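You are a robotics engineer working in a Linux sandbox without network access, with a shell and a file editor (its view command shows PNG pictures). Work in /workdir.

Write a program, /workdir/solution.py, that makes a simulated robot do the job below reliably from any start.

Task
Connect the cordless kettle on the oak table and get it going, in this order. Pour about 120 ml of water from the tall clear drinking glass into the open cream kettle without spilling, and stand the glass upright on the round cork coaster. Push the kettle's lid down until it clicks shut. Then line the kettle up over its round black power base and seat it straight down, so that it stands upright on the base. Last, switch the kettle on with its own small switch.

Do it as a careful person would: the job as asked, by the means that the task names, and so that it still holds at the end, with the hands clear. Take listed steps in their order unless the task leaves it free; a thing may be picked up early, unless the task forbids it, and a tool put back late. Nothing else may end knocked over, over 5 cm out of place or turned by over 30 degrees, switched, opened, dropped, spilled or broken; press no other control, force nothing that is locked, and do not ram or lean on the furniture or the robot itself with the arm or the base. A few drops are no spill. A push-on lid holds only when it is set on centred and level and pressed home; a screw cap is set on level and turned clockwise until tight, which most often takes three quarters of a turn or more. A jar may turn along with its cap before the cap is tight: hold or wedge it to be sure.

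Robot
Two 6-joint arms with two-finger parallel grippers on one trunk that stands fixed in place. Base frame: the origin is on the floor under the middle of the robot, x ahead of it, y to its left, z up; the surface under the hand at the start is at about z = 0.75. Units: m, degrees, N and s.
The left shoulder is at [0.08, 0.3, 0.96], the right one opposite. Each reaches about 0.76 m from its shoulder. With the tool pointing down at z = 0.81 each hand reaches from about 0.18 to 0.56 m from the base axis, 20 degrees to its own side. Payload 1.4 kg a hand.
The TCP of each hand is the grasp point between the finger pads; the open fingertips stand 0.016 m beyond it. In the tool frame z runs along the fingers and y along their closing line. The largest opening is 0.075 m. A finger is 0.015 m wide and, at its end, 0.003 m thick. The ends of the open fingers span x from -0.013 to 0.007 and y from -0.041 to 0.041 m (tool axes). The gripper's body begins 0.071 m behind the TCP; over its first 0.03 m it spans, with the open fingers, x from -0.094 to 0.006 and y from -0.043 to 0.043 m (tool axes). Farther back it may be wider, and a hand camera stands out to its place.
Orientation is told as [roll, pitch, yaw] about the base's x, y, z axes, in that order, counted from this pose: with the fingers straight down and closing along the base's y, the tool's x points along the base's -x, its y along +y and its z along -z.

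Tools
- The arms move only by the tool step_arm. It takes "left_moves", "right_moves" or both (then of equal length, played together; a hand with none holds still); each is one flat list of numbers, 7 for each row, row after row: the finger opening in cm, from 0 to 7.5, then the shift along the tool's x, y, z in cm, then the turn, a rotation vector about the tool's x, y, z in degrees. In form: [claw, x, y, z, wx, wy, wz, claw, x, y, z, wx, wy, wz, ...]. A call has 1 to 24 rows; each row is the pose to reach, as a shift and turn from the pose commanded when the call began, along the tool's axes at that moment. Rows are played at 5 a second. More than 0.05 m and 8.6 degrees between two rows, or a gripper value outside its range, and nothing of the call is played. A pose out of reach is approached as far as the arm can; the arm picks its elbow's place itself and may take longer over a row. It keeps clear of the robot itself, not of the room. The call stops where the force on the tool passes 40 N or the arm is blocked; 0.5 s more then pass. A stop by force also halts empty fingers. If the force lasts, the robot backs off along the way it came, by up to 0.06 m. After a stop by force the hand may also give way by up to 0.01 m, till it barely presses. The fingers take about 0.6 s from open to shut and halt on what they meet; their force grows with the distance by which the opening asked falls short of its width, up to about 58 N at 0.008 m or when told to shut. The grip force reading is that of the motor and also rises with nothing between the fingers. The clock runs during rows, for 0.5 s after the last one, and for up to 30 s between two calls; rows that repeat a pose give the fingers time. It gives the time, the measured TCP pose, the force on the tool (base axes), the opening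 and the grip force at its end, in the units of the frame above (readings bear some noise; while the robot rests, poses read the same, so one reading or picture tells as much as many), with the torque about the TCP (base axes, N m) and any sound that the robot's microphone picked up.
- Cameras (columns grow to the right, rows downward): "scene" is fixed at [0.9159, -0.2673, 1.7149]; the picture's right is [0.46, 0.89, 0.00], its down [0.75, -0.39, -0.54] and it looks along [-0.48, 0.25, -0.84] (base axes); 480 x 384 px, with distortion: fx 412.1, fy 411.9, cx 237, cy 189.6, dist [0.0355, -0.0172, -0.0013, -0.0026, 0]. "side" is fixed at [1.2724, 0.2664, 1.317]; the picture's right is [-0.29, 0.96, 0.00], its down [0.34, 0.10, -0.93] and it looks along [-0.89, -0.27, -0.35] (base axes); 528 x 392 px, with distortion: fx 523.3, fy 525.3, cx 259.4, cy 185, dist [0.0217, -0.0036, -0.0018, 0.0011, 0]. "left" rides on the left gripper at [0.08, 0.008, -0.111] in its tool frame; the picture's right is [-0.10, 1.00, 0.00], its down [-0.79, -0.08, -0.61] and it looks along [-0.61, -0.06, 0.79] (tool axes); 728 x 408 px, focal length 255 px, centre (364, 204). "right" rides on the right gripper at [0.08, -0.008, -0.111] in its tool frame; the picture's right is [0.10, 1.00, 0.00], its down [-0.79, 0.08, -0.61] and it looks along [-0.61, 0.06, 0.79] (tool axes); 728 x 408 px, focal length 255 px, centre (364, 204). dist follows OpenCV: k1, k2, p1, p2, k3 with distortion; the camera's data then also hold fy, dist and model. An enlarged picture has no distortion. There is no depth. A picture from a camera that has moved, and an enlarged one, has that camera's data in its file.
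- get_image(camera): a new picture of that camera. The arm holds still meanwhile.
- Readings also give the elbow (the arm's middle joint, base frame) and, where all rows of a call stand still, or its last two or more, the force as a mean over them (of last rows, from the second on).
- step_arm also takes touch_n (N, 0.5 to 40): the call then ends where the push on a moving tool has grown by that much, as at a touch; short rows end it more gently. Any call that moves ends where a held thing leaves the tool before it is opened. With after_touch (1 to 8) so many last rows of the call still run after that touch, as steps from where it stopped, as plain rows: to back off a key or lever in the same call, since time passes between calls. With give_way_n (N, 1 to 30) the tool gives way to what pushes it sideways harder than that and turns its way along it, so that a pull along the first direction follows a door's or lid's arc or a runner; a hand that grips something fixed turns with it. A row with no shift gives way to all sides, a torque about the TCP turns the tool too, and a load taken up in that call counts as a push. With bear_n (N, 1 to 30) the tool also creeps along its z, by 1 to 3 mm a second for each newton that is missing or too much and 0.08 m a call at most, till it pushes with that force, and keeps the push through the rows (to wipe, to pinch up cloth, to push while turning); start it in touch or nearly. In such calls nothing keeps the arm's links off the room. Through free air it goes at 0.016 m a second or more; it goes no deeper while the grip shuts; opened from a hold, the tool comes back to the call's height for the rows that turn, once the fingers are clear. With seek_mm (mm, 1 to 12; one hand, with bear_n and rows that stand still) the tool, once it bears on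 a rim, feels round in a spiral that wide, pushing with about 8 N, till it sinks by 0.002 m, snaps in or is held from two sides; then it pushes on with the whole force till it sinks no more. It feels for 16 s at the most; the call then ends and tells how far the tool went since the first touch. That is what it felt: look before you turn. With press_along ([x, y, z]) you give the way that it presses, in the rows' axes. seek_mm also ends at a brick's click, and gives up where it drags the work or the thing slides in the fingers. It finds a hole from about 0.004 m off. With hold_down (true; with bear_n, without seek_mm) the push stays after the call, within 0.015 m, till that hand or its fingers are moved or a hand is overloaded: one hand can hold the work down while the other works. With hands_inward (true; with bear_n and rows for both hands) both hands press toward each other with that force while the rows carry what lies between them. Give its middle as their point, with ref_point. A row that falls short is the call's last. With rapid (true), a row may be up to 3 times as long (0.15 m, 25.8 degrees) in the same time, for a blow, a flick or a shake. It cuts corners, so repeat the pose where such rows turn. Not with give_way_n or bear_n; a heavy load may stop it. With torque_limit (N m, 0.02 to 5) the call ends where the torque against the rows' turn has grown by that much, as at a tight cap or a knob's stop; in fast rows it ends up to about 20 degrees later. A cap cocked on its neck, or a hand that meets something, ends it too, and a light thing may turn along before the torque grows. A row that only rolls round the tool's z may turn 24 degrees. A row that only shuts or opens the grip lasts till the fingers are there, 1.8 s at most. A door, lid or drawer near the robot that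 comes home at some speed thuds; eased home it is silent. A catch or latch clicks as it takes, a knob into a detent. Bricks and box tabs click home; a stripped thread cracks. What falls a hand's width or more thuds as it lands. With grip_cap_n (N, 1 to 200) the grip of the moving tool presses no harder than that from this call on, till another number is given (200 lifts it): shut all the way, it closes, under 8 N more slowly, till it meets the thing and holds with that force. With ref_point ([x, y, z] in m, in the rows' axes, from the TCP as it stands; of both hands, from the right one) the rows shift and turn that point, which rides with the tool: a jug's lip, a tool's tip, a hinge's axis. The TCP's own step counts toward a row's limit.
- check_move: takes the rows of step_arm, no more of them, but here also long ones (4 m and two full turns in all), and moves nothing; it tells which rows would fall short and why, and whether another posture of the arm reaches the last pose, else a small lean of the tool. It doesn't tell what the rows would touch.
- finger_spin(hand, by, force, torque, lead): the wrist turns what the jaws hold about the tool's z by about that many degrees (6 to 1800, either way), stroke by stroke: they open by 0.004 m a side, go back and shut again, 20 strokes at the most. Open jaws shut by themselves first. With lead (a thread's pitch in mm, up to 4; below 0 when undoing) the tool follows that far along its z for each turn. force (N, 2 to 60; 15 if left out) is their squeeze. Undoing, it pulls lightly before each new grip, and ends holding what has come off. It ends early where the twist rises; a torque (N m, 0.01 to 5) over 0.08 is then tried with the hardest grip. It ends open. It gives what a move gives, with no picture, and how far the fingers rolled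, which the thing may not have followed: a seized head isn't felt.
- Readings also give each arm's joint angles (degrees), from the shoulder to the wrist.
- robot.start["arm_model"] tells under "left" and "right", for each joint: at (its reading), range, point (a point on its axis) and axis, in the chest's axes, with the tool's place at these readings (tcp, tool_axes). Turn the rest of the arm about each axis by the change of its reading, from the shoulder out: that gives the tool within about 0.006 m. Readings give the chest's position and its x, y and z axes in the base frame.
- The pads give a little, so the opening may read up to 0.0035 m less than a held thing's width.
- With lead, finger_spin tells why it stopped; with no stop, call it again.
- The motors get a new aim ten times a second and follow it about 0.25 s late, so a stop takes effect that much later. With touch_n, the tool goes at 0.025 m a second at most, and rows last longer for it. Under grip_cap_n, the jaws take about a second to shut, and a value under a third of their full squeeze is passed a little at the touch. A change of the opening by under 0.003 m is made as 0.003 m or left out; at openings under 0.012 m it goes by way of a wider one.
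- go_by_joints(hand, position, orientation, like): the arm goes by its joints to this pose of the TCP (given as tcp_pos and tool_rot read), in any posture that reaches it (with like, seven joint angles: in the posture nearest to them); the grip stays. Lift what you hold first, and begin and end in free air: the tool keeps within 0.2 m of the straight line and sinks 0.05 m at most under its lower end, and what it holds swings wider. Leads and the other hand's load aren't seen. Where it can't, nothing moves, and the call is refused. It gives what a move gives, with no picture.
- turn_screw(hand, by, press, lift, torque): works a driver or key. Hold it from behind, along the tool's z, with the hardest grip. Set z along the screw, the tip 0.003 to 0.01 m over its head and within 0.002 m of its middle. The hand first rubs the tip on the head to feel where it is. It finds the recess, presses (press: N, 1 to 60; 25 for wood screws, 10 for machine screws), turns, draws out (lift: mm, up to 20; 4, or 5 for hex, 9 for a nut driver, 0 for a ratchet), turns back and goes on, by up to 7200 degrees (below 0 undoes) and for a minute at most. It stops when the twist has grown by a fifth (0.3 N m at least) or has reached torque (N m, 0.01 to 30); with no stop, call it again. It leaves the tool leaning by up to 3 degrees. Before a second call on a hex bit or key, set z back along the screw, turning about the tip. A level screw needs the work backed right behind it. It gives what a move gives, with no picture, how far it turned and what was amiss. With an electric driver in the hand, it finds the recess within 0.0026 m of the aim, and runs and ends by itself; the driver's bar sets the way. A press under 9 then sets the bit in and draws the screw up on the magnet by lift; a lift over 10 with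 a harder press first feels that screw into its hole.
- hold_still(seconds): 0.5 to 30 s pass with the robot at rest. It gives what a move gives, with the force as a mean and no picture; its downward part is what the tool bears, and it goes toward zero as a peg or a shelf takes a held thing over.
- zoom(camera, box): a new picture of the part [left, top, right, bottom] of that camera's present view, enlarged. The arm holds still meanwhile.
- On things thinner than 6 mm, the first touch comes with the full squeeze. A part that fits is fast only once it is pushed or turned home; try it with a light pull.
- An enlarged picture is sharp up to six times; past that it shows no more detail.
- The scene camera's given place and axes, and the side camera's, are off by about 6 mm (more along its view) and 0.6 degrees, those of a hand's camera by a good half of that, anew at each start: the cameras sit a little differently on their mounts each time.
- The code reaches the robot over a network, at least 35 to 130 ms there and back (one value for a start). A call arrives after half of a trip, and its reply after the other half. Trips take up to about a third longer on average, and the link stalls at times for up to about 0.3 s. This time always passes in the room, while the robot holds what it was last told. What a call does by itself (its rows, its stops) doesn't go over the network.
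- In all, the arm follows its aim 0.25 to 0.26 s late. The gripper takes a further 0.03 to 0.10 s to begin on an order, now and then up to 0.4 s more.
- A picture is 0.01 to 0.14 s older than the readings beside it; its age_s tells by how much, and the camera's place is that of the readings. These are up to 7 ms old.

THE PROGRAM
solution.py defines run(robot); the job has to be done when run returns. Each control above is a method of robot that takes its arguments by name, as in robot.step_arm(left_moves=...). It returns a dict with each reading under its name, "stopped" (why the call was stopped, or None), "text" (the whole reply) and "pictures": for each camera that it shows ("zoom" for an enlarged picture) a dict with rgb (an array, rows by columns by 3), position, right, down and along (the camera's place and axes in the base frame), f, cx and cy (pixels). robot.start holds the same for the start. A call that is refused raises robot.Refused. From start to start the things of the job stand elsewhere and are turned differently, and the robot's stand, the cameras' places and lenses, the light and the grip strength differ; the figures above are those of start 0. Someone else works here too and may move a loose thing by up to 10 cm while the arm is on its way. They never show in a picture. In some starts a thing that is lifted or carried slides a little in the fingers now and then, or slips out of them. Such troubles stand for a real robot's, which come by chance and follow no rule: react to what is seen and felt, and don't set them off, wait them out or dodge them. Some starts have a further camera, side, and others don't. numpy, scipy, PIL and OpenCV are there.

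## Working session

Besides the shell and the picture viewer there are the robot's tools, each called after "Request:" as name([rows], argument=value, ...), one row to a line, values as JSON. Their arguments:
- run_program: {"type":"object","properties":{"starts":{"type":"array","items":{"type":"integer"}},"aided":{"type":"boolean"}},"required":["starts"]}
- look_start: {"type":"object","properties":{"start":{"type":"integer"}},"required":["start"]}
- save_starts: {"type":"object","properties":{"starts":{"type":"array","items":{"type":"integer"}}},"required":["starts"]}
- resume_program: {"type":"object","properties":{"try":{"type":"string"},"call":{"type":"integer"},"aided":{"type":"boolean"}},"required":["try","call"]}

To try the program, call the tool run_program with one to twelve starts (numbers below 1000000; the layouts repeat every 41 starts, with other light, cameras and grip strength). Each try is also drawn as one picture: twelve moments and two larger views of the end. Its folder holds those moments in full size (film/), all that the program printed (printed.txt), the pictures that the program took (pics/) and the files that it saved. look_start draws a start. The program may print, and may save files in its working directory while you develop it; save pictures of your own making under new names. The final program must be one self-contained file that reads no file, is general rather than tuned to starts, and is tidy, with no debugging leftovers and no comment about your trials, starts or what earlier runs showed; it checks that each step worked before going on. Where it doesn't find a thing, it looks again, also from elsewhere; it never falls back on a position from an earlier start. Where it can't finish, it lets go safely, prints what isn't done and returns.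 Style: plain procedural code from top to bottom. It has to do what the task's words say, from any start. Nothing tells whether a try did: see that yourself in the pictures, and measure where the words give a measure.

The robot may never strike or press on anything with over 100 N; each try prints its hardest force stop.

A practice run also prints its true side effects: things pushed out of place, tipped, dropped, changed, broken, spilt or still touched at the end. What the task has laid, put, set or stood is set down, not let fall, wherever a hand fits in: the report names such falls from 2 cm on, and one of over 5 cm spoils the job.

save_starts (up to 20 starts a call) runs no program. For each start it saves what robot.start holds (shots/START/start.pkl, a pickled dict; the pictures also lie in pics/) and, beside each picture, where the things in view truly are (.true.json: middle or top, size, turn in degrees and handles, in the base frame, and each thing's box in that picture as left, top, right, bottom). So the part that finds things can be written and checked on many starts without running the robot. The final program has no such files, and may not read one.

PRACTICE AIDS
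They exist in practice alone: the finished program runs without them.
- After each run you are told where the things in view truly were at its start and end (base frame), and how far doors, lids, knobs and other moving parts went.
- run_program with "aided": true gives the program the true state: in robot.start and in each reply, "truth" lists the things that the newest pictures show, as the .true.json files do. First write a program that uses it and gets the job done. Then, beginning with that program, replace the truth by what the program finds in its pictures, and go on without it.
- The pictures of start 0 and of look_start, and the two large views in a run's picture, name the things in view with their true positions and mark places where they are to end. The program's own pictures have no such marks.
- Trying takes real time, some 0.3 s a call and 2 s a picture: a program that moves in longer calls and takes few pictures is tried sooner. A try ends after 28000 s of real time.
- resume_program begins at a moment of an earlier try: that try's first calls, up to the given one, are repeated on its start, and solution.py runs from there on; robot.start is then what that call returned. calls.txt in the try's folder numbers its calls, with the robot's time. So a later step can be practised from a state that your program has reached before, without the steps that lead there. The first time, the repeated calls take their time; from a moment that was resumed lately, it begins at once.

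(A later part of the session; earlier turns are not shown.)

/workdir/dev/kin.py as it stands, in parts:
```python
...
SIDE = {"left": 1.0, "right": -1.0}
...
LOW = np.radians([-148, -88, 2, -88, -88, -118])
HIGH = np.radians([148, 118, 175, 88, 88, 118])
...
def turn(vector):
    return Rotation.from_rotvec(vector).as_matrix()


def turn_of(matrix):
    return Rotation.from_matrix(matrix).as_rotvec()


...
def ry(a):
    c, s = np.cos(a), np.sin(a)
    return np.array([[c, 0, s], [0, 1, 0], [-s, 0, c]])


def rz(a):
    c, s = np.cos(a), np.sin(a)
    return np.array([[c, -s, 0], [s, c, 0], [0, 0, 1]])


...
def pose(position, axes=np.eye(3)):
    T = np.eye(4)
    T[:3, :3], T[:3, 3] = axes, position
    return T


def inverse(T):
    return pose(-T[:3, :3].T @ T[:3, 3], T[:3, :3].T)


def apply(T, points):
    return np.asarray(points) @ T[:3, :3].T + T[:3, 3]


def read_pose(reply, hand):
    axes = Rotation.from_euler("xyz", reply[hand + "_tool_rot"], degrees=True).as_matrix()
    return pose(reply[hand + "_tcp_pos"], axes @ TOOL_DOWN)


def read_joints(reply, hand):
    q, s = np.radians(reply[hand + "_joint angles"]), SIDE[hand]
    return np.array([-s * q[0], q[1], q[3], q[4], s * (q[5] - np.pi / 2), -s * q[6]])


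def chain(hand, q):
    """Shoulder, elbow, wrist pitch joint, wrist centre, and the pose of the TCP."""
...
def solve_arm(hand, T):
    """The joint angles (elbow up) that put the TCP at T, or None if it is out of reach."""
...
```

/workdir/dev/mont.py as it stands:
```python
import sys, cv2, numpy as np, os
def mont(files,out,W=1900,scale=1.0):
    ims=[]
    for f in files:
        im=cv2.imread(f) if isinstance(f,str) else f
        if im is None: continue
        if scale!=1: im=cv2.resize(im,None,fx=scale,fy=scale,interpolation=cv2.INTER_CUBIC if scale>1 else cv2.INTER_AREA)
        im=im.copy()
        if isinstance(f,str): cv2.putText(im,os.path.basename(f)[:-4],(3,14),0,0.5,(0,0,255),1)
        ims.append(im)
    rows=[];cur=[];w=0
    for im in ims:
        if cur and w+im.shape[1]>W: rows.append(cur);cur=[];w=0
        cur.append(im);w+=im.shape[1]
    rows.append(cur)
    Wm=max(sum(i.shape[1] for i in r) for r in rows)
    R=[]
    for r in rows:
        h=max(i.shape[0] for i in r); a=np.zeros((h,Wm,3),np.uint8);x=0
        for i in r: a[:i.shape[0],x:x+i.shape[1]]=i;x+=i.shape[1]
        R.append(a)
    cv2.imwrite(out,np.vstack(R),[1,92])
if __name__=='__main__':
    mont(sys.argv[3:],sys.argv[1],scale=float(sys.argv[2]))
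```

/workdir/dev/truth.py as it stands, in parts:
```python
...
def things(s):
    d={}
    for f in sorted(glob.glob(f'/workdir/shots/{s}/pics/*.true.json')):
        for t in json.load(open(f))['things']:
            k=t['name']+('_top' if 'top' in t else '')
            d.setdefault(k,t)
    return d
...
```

```bash
cd /workdir; cat > dev/xmove.py <<'E'
import pickle, time
S = {"log": []}
np.set_printoptions(precision=4, suppress=True, linewidth=200)

def begin(robot):
    S["robot"], S["reply"] = robot, robot.start
    S["cmd"] = {h: read_pose(robot.start, h) for h in SIDE}
    S["claw"] = {h: 7.5 for h in SIDE}
    S["truth"] = {}
    note_truth(robot.start)

def note_truth(r):
    for t in r.get("truth") or []:
        S["truth"][t["name"] + ("_top" if "top" in t else "")] = t

def call(name, **kw):
    r = getattr(S["robot"], name)(**kw)
    if "left_tcp_pos" in r: S["reply"] = r
    note_truth(r)
    S["log"].append(dict(name=name, kw=kw, r=r, reply={k: v for k, v in S["reply"].items() if k not in ("pictures","truth")}, cmd={h: S["cmd"][h].copy() for h in SIDE}, truth=dict(S["truth"])))
    return r

def extra(r):
    return [l for l in r["text"].split("\n") if not l.startswith(("left_", "right_", "chest", "time", "left joints", "right joints"))]

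def show(hand, label=""):
    r = S["reply"]; T = read_pose(r, hand); C = S["cmd"][hand]; qc = solve_arm(hand, C)
    print(len(S["log"]), label, "t", r["time"], "pos", T[:3, 3], "dp", ((T[:3, 3] - C[:3, 3]) * 1000).round(1), "q", np.degrees(read_joints(r, hand)).round(1), "dq", None if qc is None else np.degrees(read_joints(r, hand) - qc).round(1),
          "F", r[hand + "_force"], "M", r[hand + "_wrist_torque"], "w", r[hand + "_grip_width"], r[hand + "_gripper_force"], extra(r))

def play(hand, poses, claw=None, **opts):
    if claw is not None: S["claw"][hand] = claw
    r = None
    for i in range(0, len(poses), 24):
        part = poses[i:i + 24]; inv = inverse(S["cmd"][hand]); rows = []
        for T in part:
            D = inv @ T
            rows += [S["claw"][hand], *(D[:3, 3] * 100), *np.degrees(turn_of(D[:3, :3]))]
        S["cmd"][hand] = part[-1]
        r = call("step_arm", **{hand + "_moves": [float(v) for v in rows]}, **opts)
        if r["stopped"]:
            S["cmd"][hand] = read_pose(r, hand); break
    return r

def line(A, B, step=0.04, angle=7.0):
    w = turn_of(A[:3, :3].T @ B[:3, :3]); d = B[:3, 3] - A[:3, 3]
    n = int(max(1, np.ceil(max(np.linalg.norm(d) / step, np.degrees(np.linalg.norm(w)) / angle))))
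    return [pose(A[:3, 3] + d * t, A[:3, :3] @ turn(w * t)) for t in np.arange(1, n + 1) / n]

def go_line(hand, T, step=0.04, angle=7.0, **opts):
    return play(hand, line(S["cmd"][hand], T, step, angle), **opts)

def go_joint(hand, T, step=0.04, angle=7.0, **opts):
    a, b = solve_arm(hand, S["cmd"][hand]), solve_arm(hand, T)
    assert b is not None and (b > LOW).all() and (b < HIGH).all(), (hand, None if b is None else np.degrees(b))
    n = 1
    while True:
        P = [chain(hand, a + (b - a) * t)[1] for t in np.arange(n + 1) / n]
        if all(len(line(A, B, step, angle)) == 1 for A, B in zip(P, P[1:])): break
        n += 1
    return play(hand, P[1:], **opts)

def tool(p, yaw, down, roll=0):
    """down: degrees below the horizon that the fingers point."""
    return pose(p, rz(np.radians(yaw)) @ ry(np.radians(90 + down)) @ rz(np.radians(roll)))

def shifted(T, d):
    T = T.copy(); T[:3, 3] += d; return T

def finish():
    pickle.dump(S["log"], open("log.pkl", "wb"))
E
cat > dev/e1.py <<'E'
RIGHT=[tool([0.36,-0.3,1.02],0,70),tool([0.33,-0.25,1.05],20,45),tool([0.33,-0.25,1.05],20,45,60),tool([0.33,-0.25,1.05],20,45,-60),
 tool([0.42,-0.25,1.08],20,60),tool([0.5,-0.35,1.05],50,55),tool([0.55,-0.4,1.0],70,40),tool([0.40,-0.25,1.12],35,30,90),tool([0.40,-0.25,1.12],35,30,-90),
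 tool([0.35,-0.1,1.05],20,50),tool([0.40,-0.26,0.98],15,40),tool([0.43,-0.245,0.92],15,35),tool([0.36,-0.3,1.02],0,70),tool([0.3,-0.45,1.05],0,60)]
LEFT=[tool([0.36,0.3,1.02],0,70),tool([0.33,0.25,1.05],-40,45),tool([0.33,0.25,1.05],-40,45,60),tool([0.33,0.25,1.05],-40,45,-60),
 tool([0.55,0.27,1.0],-70,35),tool([0.62,0.22,0.95],-80,20),tool([0.6,0.25,1.1],-70,50),tool([0.42,0.15,1.12],-40,55),tool([0.33,0.02,1.05],-25,45),tool([0.33,0.25,1.05],-40,45),tool([0.36,0.3,1.02],0,70)]
def run(robot):
    begin(robot)
    for h in SIDE: go_line(h,shifted(S['cmd'][h],[0,0,0.1])); show(h,'up')
    for h,L in (('right',RIGHT),('left',LEFT)):
        for i,T in enumerate(L):
            go_joint(h,T); show(h,str(i)); call('get_image',camera=h)
            if i in (1,6): call('zoom',camera=h,box=[182,0,546,204])
            if (h,i) in (('right',2),('right',7),('left',5)): call('get_image',camera='scene'); call('get_image',camera='side')
    call('zoom',camera='side',box=[190,150,290,225]); call('zoom',camera='side',box=[190,210,290,285]); call('zoom',camera='side',box=[190,285,290,360])
    finish()
E
cat > dev/mk.sh <<'E'
#!/bin/bash
cd /workdir/dev; cat kin.py xmove.py "$@" > ../solution.py
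E
chmod +x dev/mk.sh; dev/mk.sh e1.py; python3 - <<'E'
from solution import *
for h,L in (('right',RIGHT),('left',LEFT)):
    for T in L:
        q=solve_arm(h,T); print(h,None if q is None else (np.degrees(q).round(), (q>LOW).all() and (q<HIGH).all()))
E
```

```text
right (array([ 0., -2., 97., 65.,  0.,  0.]), np.True_)
right (array([  6., -29., 119.,  46.,  10., -10.]), np.True_)
right (array([ -6., -29., 122.,  45.,  18.,  41.]), np.True_)
right (array([ 18., -34., 125.,  44.,   2., -62.]), np.True_)
right (array([  6.,   6.,  77.,  67.,   7., -12.]), np.True_)
right (array([-13.,  32.,  49.,  81.,  31., -59.]), np.True_)
right None
right (array([-16., -15., 110.,  37.,  42.,  59.]), np.True_)
right (array([   1.,  -30.,  121.,   34.,   29., -109.]), np.True_)
right (array([ 38.,  -7., 101.,  47., -12.,  14.]), np.True_)
right (array([  3., -18., 131.,  17.,   9.,  -8.]), np.True_)
right (array([  6.,  -7., 141.,  -9.,   8.,  -5.]), np.True_)
right (array([ 0., -2., 97., 65.,  0.,  0.]), np.True_)
right (array([-38., -11., 100.,  66.,  18., -34.]), np.True_)
left (array([ 0., -2., 97., 65.,  0.,  0.]), np.True_)
left (array([  2., -24., 115.,  52., -28.,  32.]), np.True_)
left (array([ -5., -33., 123.,  51., -24.,  87.]), np.True_)
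left (array([ 12., -19., 115.,  53., -34., -18.]), np.True_)
left (array([  9.,  40.,  54.,  71., -54.,  72.]), np.True_)
left None
left None
left (array([-20.,  12.,  62.,  73., -12.,  17.]), np.True_)
left (array([-52.,  -2.,  99.,  41.,  19., -20.]), np.True_)
left (array([  2., -24., 115.,  52., -28.,  32.]), np.True_)
left (array([ 0., -2., 97., 65.,  0.,  0.]), np.True_)
```

```bash
cd /workdir; sed -i 's/tool(\[0.55,-0.4,1.0\],70,40)/tool([0.52,-0.33,1.0],60,35)/; s/tool(\[0.62,0.22,0.95\],-80,20)/tool([0.58,0.17,0.93],-70,20)/; s/tool(\[0.6,0.25,1.1\],-70,50)/tool([0.53,0.2,1.06],-55,45)/' dev/e1.py; dev/mk.sh e1.py; python3 - <<'E'
from solution import *
for h,L in (('right',RIGHT),('left',LEFT)):
    print([ (lambda q: q is not None and bool((q>LOW).all() and (q<HIGH).all()))(solve_arm(h,T)) for T in L])
E
```

```text
[True, True, True, True, True, True, True, True, True, True, True, True, True, True]
[True, True, True, True, True, True, True, True, True, True, True]
```

Request:
run_program(starts=[0], aided=true)

```text
start 0: the program ran to its end; ended at 65 s after 66 calls; force stops 0; side effects: none; picture: runs/004_start0/film.png
truly, at the start (base frame, m): tall glass middle [0.517, -0.22, 0.838], turned -179.0 degrees; kettle middle [0.548, -0.017, 0.848], turned 136.0 degrees; coaster middle [0.619, -0.216, 0.753], turned 92.0 degrees; kettle lid middle [0.532, -0.002, 1.006], turned to 81.8 degrees (shut 0.0, open 82.0); kettle base top [0.431, 0.361, 0.767], turned -53.0 degrees; kettle switch middle [0.598, 0.069, 0.772], turned to 0.0 degrees (shut 0.0, open 14.0); sugar bowl lid middle [0.43, -0.36, 0.826], turned 90.0 degrees; sugar bowl middle [0.43, -0.36, 0.782], turned 90.0 degrees; kettle base middle [0.431,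 0.361, 0.761], turned -53.0 degrees; kettle base cord middle [0.451, 0.4, 0.79]; kettle plug middle [0.42, 0.508, 0.89], turned 0.0 degrees; water jug middle [0.45, -0.6, 0.855], turned 120.0 degrees; upholstery button middle [0.675, -0.39, 0.758], turned 90.0 degrees; iron plug middle [0.67, 0.508, 0.89], turned 0.0 degrees; lid middle [0.71, -0.6, 0.839], turned 90.0 degrees; dial middle [0.6, -0.68, 0.798], turned to 0.0 degrees (shut 0.0, open 355.0)
truly, at the end (base frame, m): tall glass middle [0.517, -0.22, 0.838], turned -179.0 degrees; kettle middle [0.548, -0.017, 0.848], turned 136.0 degrees; coaster middle [0.619, -0.216, 0.753], turned 92.0 degrees; kettle lid middle [0.532, -0.002, 1.006], turned to 81.8 degrees (shut 0.0, open 82.0); kettle base top [0.431, 0.361, 0.767], turned -53.0 degrees; kettle switch middle [0.598, 0.069, 0.772], turned to 0.0 degrees (shut 0.0, open 14.0); kettle plug middle [0.42, 0.508, 0.89], turned 0.0 degrees; kettle base cord middle [0.451, 0.4, 0.79]; sugar bowl lid middle [0.43, -0.36, 0.826], turned 90.0 degrees; kettle base middle [0.431, 0.361, 0.761], turned -53.0 degrees; sugar bowl middle [0.43, -0.36, 0.782], turned 90.0 degrees; water jug middle [0.45, -0.6, 0.855], turned 120.0 degrees; iron plug middle [0.67, 0.508, 0.89], turned 0.0 degrees; spray bottle middle [0.42, -0.81, 0.885], turned 70.0 degrees
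truly, parts that move: kettle lid turns from 0 (shut) to 82 (open) degrees: 81.8 at the start, 81.8 to 81.8 on the way, 81.8 at the end; kettle switch turns from 0 (shut) to 14 (open) degrees: 0 at the start, 0 to 0 on the way, 0 at the end; dial turns from 0 (shut) to 355 (open) degrees: 0 at the start, 0 to 0 on the way, 0 at the end; spray bottle trigger turns from 0 (shut) to 20 (open) degrees: -0 at the start, -0 to -0 on the way, -0 at the end; iron heat dial turns from 0 (shut) to 270 (open) degrees: 0 at the start, 0 to 0 on the way, 0 at the end
, 0.09] w 0.0749 0.0 []
34 12 t 37.4 pos [ 0.3599 -0.2992  1.0205] dp [-0.1  0.8  0.5] q [ 0.  -2.4 97.6 64.6  0.4 -0.6] dq [ 0.  -0.2  0.1 -0.1  0.4 -0.6] F [-2.9, 0.1, -3.2] M [0.06, -0.05, 0.06] w 0.0749 0.1 []
36 13 t 39.1 pos [ 0.3019 -0.4495  1.0516] dp [1.9 0.5 1.6] q [-37.  -10.5  99.2  66.4  17.2 -33. ] dq [ 0.6  0.1 -0.5  0.  -0.5  0.7] F [2.1, -1.2, 4.0] M [0.0, 0.07, -0.08] w 0.0749 0.0 []
38 0 t 40.4 pos [0.3604 0.3009 1.0191] dp [ 0.4  0.9 -0.9] q [-0.  -1.9 97.4 64.7  0.4 -0. ] dq [-0.   0.3 -0.1 -0.   0.4 -0. ] F [4.1, 0.9, 3.5] M [0.06, 0.04, -0.04] w 0.0749 0.1 []
40 1 t 42.6 pos [0.3304 0.2495 1.0502] dp [ 0.4 -0.5  0.2] q [  1.1 -23.4 114.2  52.6 -27.3  31.4] dq [-0.5  0.3 -0.4  0.2  0.7 -0.7] F [1.9, 0.2, 3.0] M [0.03, 0.08, 0.02] w 0.0749 0.0 []
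43 2 t 45.4 pos [0.3295 0.25   1.051 ] dp [-0.5  0.   1. ] q [ -4.5 -33.  122.9  51.  -24.4  86.5] dq [ 0.2  0.1 -0.3  0.3 -0.3 -0.1] F [4.0, 1.5, 4.3] M [-0.02, 0.05, -0.1] w 0.0749 0.2 []
45 3 t 49.7 pos [0.3285 0.2501 1.0478] dp [-1.5  0.1 -2.2] q [ 11.5 -19.8 115.3  52.6 -33.2 -18. ] dq [-0.2 -0.5  0.7 -0.3  0.5  0.1] F [-3.1, -3.8, -4.3] M [0.11, -0.08, 0.02] w 0.0749 0.1 []
47 4 t 53.0 pos [0.5485 0.272  1.0024] dp [-1.5  2.   2.4] q [  9.4  39.   55.4  70.  -52.8  71.3] dq [ 0.1 -1.2  1.3 -0.9  0.8 -0.5] F [-11.5, -3.2, -4.7] M [0.11, 0.0, 0.06] w 0.0749 0.1 []
49 5 t 54.5 pos [0.5823 0.173  0.922 ] dp [ 2.3  3.  -8. ] q [  0.5  39.3  85.   13.3 -61.6  43.5] dq [ 0.2  1.   0.  -0.7  0.6 -0.2] F [7.4, 1.1, 0.6] M [0.09, 0.06, 0.02] w 0.0749 0.0 []
53 6 t 56.4 pos [0.5316 0.2002 1.0537] dp [ 1.6  0.2 -6.3] q [ -3.8  27.8  59.4  61.  -33.7  41.3] dq [ 0.2  0.3  1.  -0.9 -0.4  0.1] F [-0.7, -0.1, -1.9] M [-0.02, -0.06, -0.07] w 0.0749 0.1 []
56 7 t 58.0 pos [0.4245 0.1488 1.12  ] dp [ 4.5 -1.2  0. ] q [-19.5  12.6  61.4  72.4 -11.8  17.3] dq [ 0.1  0.7 -0.7 -0.3 -0.3  0.3] F [3.0, 0.7, 0.4] M [-0.07, -0.05, -0.07] w 0.0749 0.0 []
58 8 t 59.7 pos [0.331  0.021  1.0474] dp [ 1.   1.  -2.6] q [-51.4  -1.8  98.9  41.6  18.  -19. ] dq [ 0.4  0.3 -0.1  0.2 -0.6  0.6] F [2.5, -1.5, 1.8] M [0.07, 0.06, -0.05] w 0.0749 0.0 []
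60 9 t 62.0 pos [0.3321 0.2498 1.0514] dp [ 2.1 -0.2  1.4] q [  1.1 -23.8 114.6  51.7 -27.2  31.6] dq [-0.5 -0.1  0.  -0.7  0.8 -0.5] F [1.4, -1.4, 1.0] M [0.08, -0.07, 0.09] w 0.0749 0.0 []
62 10 t 64.2 pos [0.3585 0.3006 1.0197] dp [-1.5  0.6 -0.3] q [ 0.2 -2.7 98.  64.6 -0.2  0.1] dq [ 0.2 -0.5  0.5 -0.1 -0.2  0.1] F [-3.0, 0.5, -2.3] M [-0.03, -0.04, -0.07] w 0.0749 0.1 []
```

```bash
cd /workdir; ls runs/004_start0/pics | grep png | tr '\n' ' '; python3 dev/mont.py v/a.jpg 0.85 runs/004_start0/pics/0*_right.png;  python3 dev/mont.py v/b.jpg 0.85 runs/004_start0/pics/0*_left.png; python3 dev/mont.py v/c.jpg 1.0 runs/004_start0/pics/0*_zoom.png
```

```text
000_left.png 000_right.png 000_scene.png 000_side.png 004_right.png 007_right.png 008_zoom.png 010_right.png 011_scene.png 012_side.png 014_right.png 017_right.png 019_right.png 021_right.png 022_zoom.png 025_right.png 026_scene.png 027_side.png 031_right.png 034_right.png 036_right.png 038_right.png 040_right.png 043_right.png 045_left.png 047_left.png 048_zoom.png 051_left.png 053_left.png 056_left.png 058_left.png 059_scene.png 060_side.png 062_left.png 063_zoom.png 065_left.png 067_left.png 070_left.png 072_left.png 073_zoom.png 074_zoom.png 075_zoom.png 
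```

View /workdir/v/a.jpg

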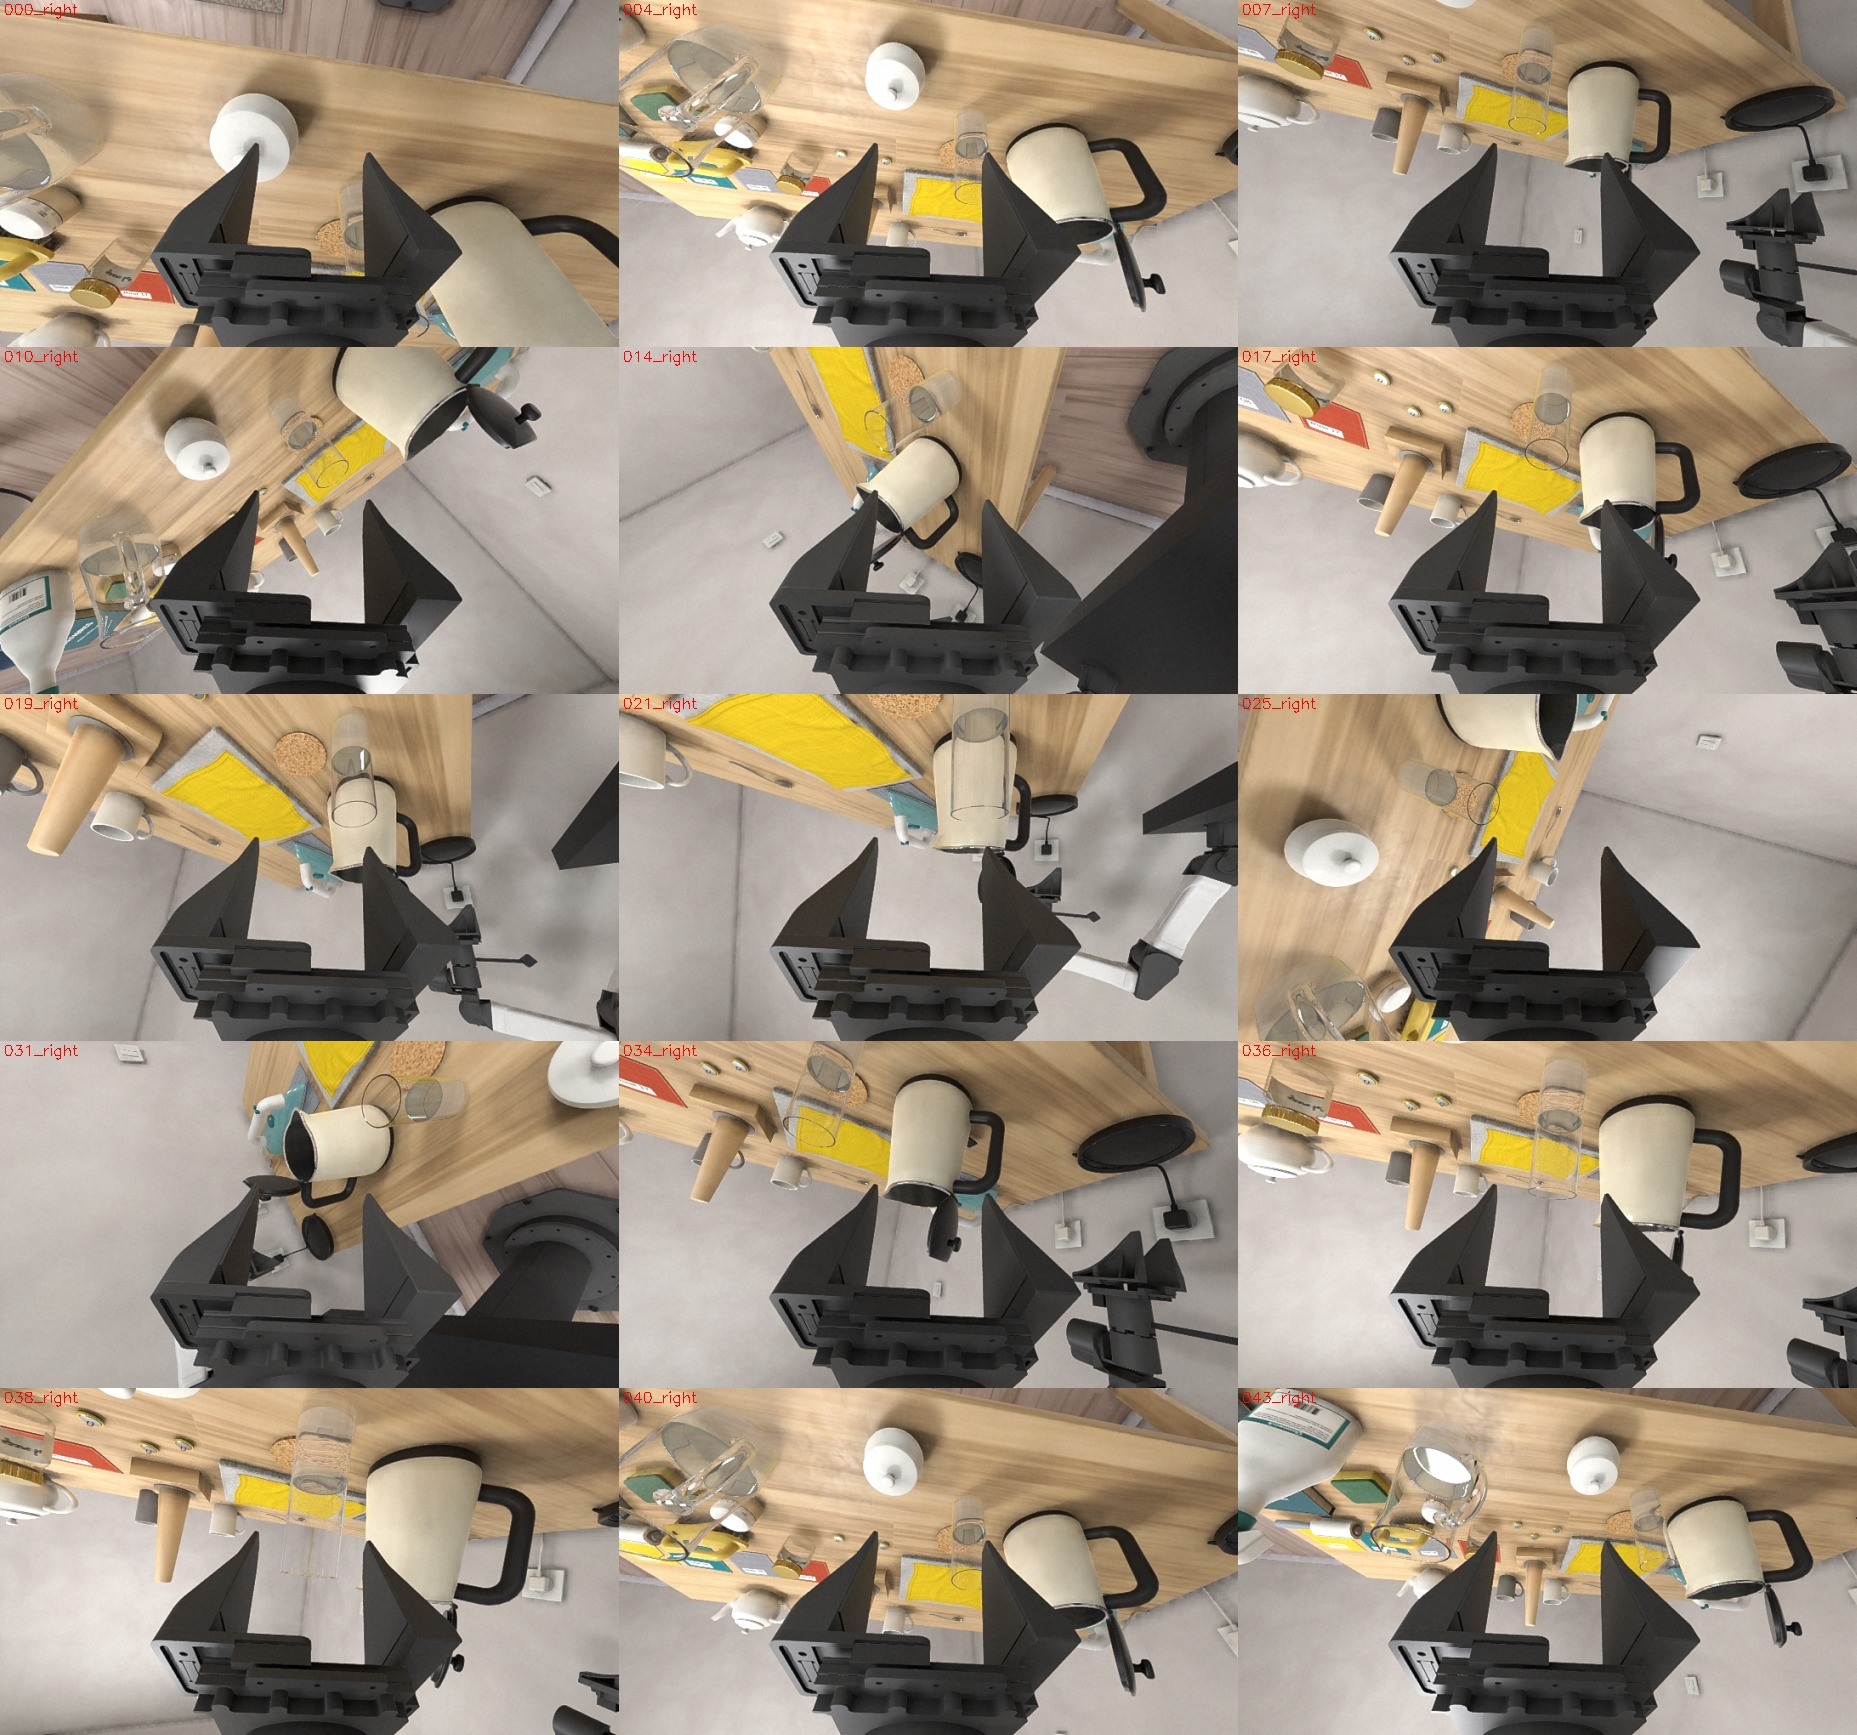

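View /workdir/v/b.jpg

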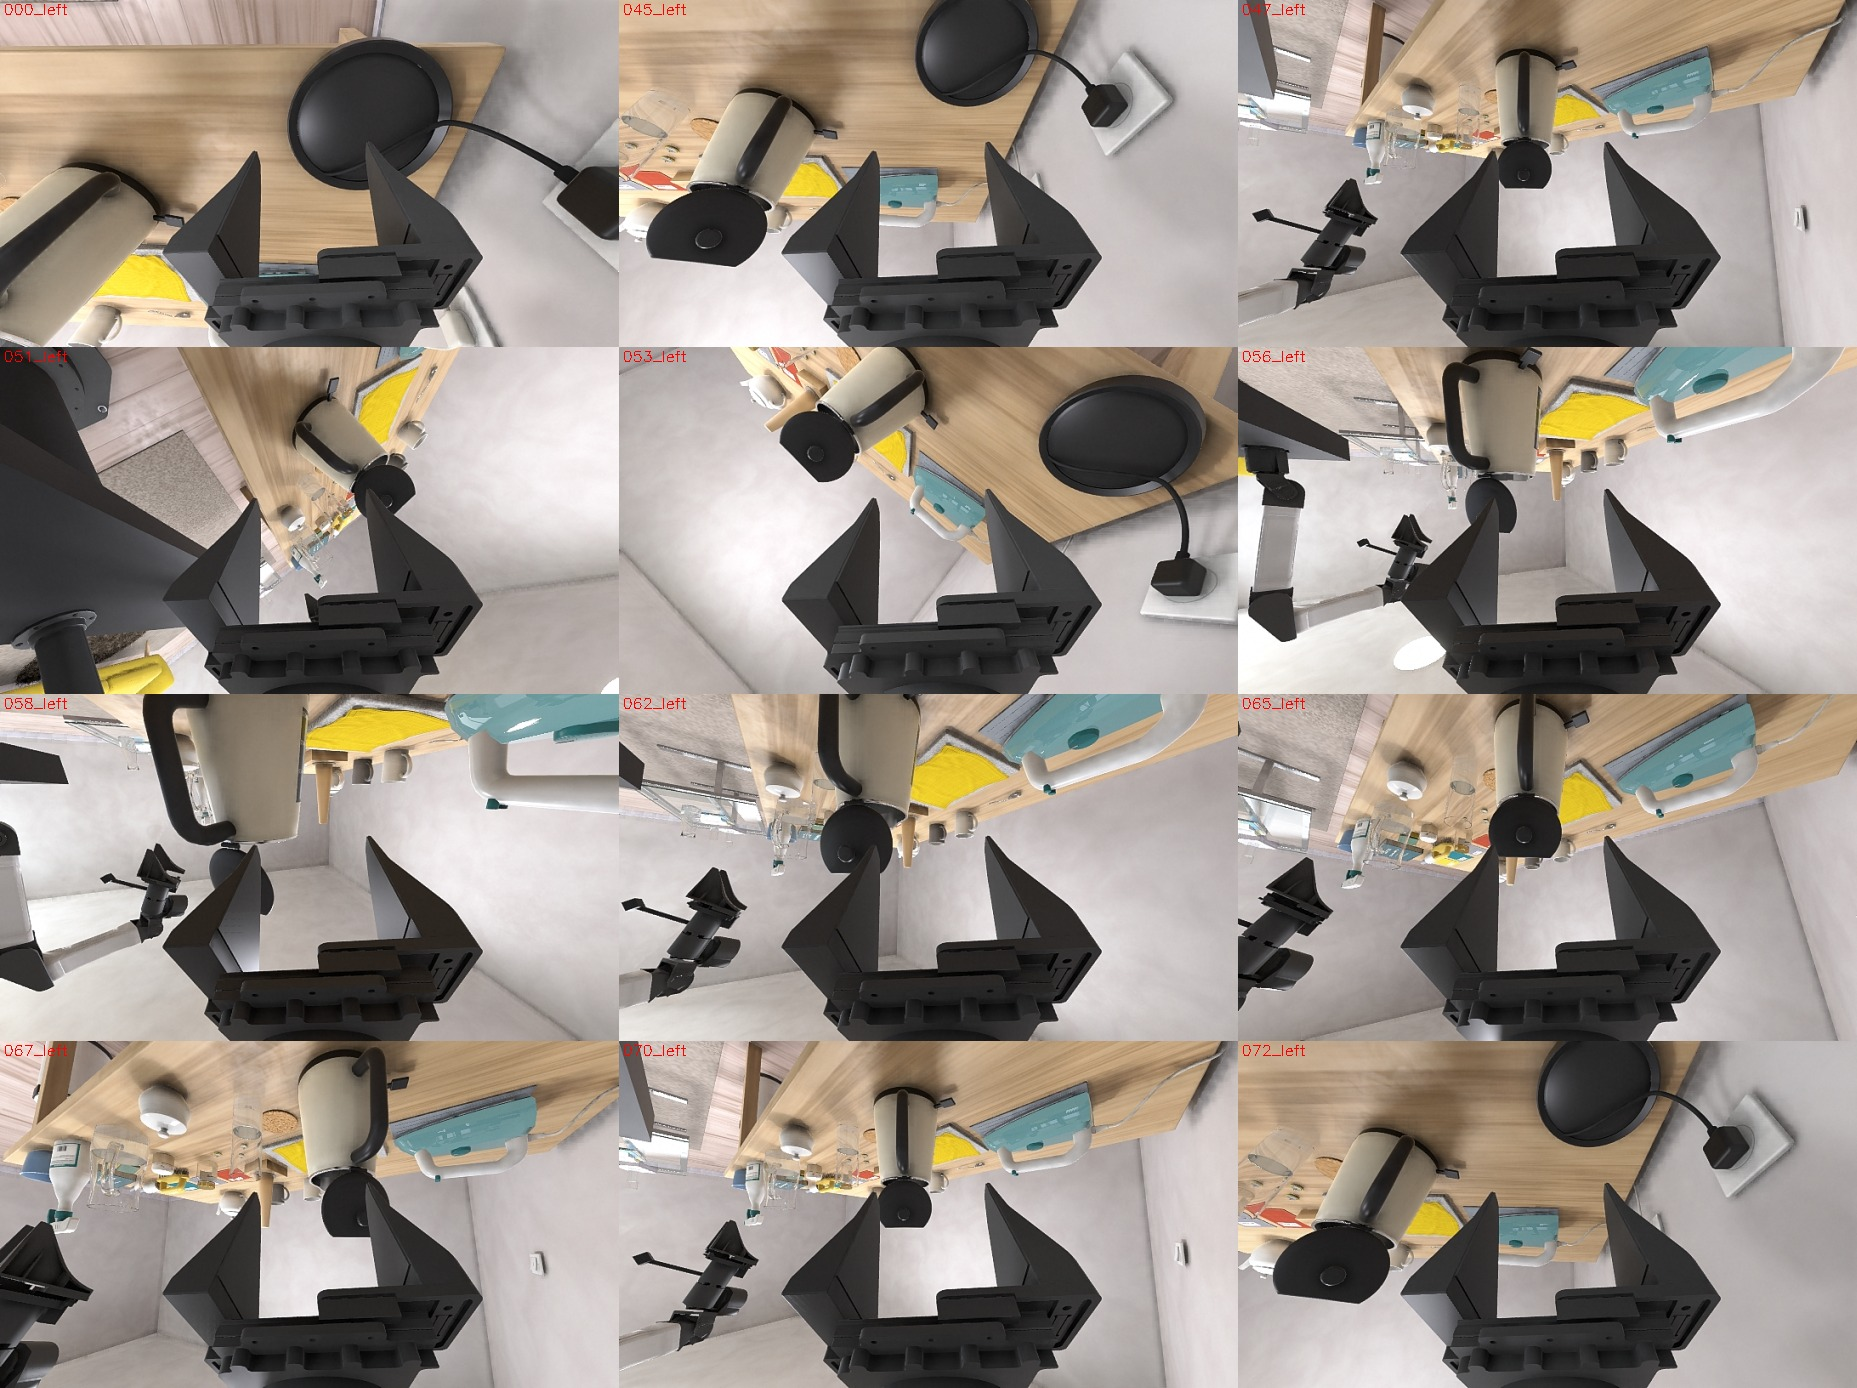

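View /workdir/v/c.jpg

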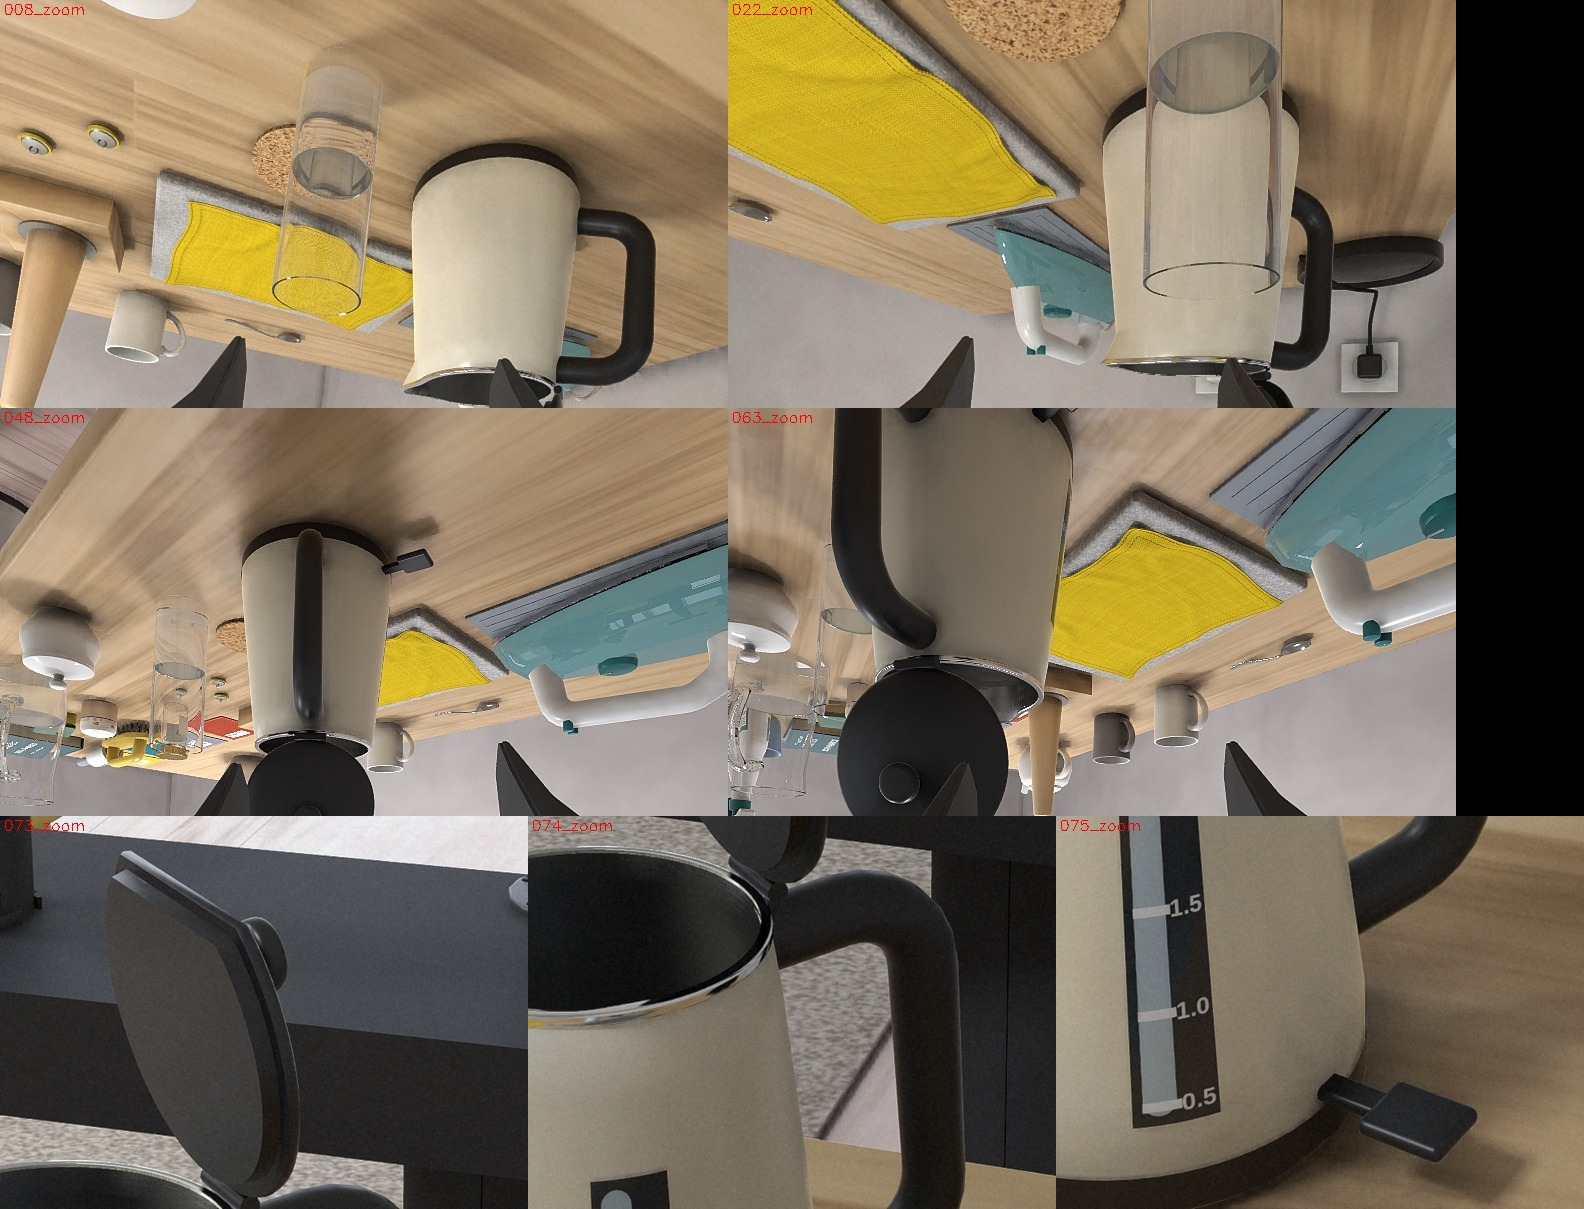

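```bash
cd /workdir; cat > dev/vis0.py <<'E'
import cv2, numpy as np
from kin import *
from scipy.optimize import least_squares

def make_view(p):
    rgb = np.asarray(p["rgb"], np.float32)
    axes = Rotation.from_matrix(np.array([p["right"], p["down"], p["along"]]).T).as_matrix()
    return {"rgb": rgb, "soft": cv2.GaussianBlur(rgb, (0, 0), 0.7), "T": pose(p["position"], axes), "f": np.array([p["f"], p.get("fy", p["f"])]),
            "c": np.array([p["cx"], p["cy"]])+OFF, "dist": p.get("dist")}
OFF=-0.5
def to_pixels(view, points):
    xy = points[..., :2] / np.maximum(points[..., 2:], 1e-3)
    if view["dist"] is not None:
        k1, k2, p1, p2, k3 = view["dist"]
        x, y = xy[..., 0], xy[..., 1]
        r2 = np.minimum(x * x + y * y, 1.5)
        k = 1 + r2 * (k1 + r2 * (k2 + r2 * k3))
        xy = np.stack([x * k + 2 * p1 * x * y + p2 * (r2 + 2 * x * x), y * k + p1 * (r2 + 2 * y * y) + 2 * p2 * x * y], -1)
    return xy * view["f"] + view["c"]

def project(view, points, T=None):
    return to_pixels(view, apply(inverse(view["T"] if T is None else T), points))

def sample(image, uv):
    uv = np.asarray(uv, np.float32)
    flat = uv.reshape(len(uv), -1, 2)
    return cv2.remap(image, flat[..., 0], flat[..., 1], cv2.INTER_LINEAR, borderMode=cv2.BORDER_REPLICATE).reshape(uv.shape[:-1] + image.shape[2:])

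def ring(r, z, n=48, a=None):
    a = np.arange(n) * 2 * np.pi / n if a is None else a
    return np.stack([r * np.cos(a), r * np.sin(a), z + 0 * a], -1)

def delta(x):
    return pose(x[:3], turn(x[3:6]))
def kettle_pose(t):
    a=np.radians(t['yaw']); return pose(np.array([t['centre'][0],t['centre'][1],0.75])-0.0315*np.array([np.cos(a),np.sin(a),0]),rz(a))
E
cat > dev/t1.py <<'E'
import sys; sys.path.insert(0,'/workdir/dev')
from vis0 import *; from mont import mont; from truth import *
import pickle
log=pickle.load(open('runs/004_start0/log.pkl','rb')); log0=pickle.load(open('runs/003_start0/log.pkl','rb'))
K=kettle_pose(things(0)['kettle'])
# rectify onto the kettle's symmetry plane
ims=[]
pics=[log0[2][2]['pictures']['zoom']]+[l['r']['pictures']['zoom'] for l in log if l['name']=='zoom']
for p in [pics[0],pics[1]]:
    v=make_view(p)
    X,Z=np.meshgrid(np.arange(-0.1,0.16,0.0003),np.arange(0.33,-0.03,-0.0003))
    P=apply(K,np.stack([X,0*X,Z],-1))
    im=sample(v['rgb'],project(v,P)).astype(np.uint8)[:,:,::-1].copy()
    for x in np.arange(-0.1,0.16,0.02):
        u=int((x+0.1)/0.0003); cv2.line(im,(u,0),(u,2000),(255,0,0),1); cv2.putText(im,'%d'%round(x*1000),(u,12),0,0.4,(0,0,255))
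    for z in np.arange(0,0.33,0.02):
        u=int((0.33-z)/0.0003); cv2.line(im,(0,u),(2000,u),(255,0,0),1); cv2.putText(im,'%d'%round(z*1000),(0,u),0,0.4,(0,0,255))
    ims.append(im)
mont(ims,'v/a.jpg')
E
python3 dev/t1.py
```

```text
(no output)
```

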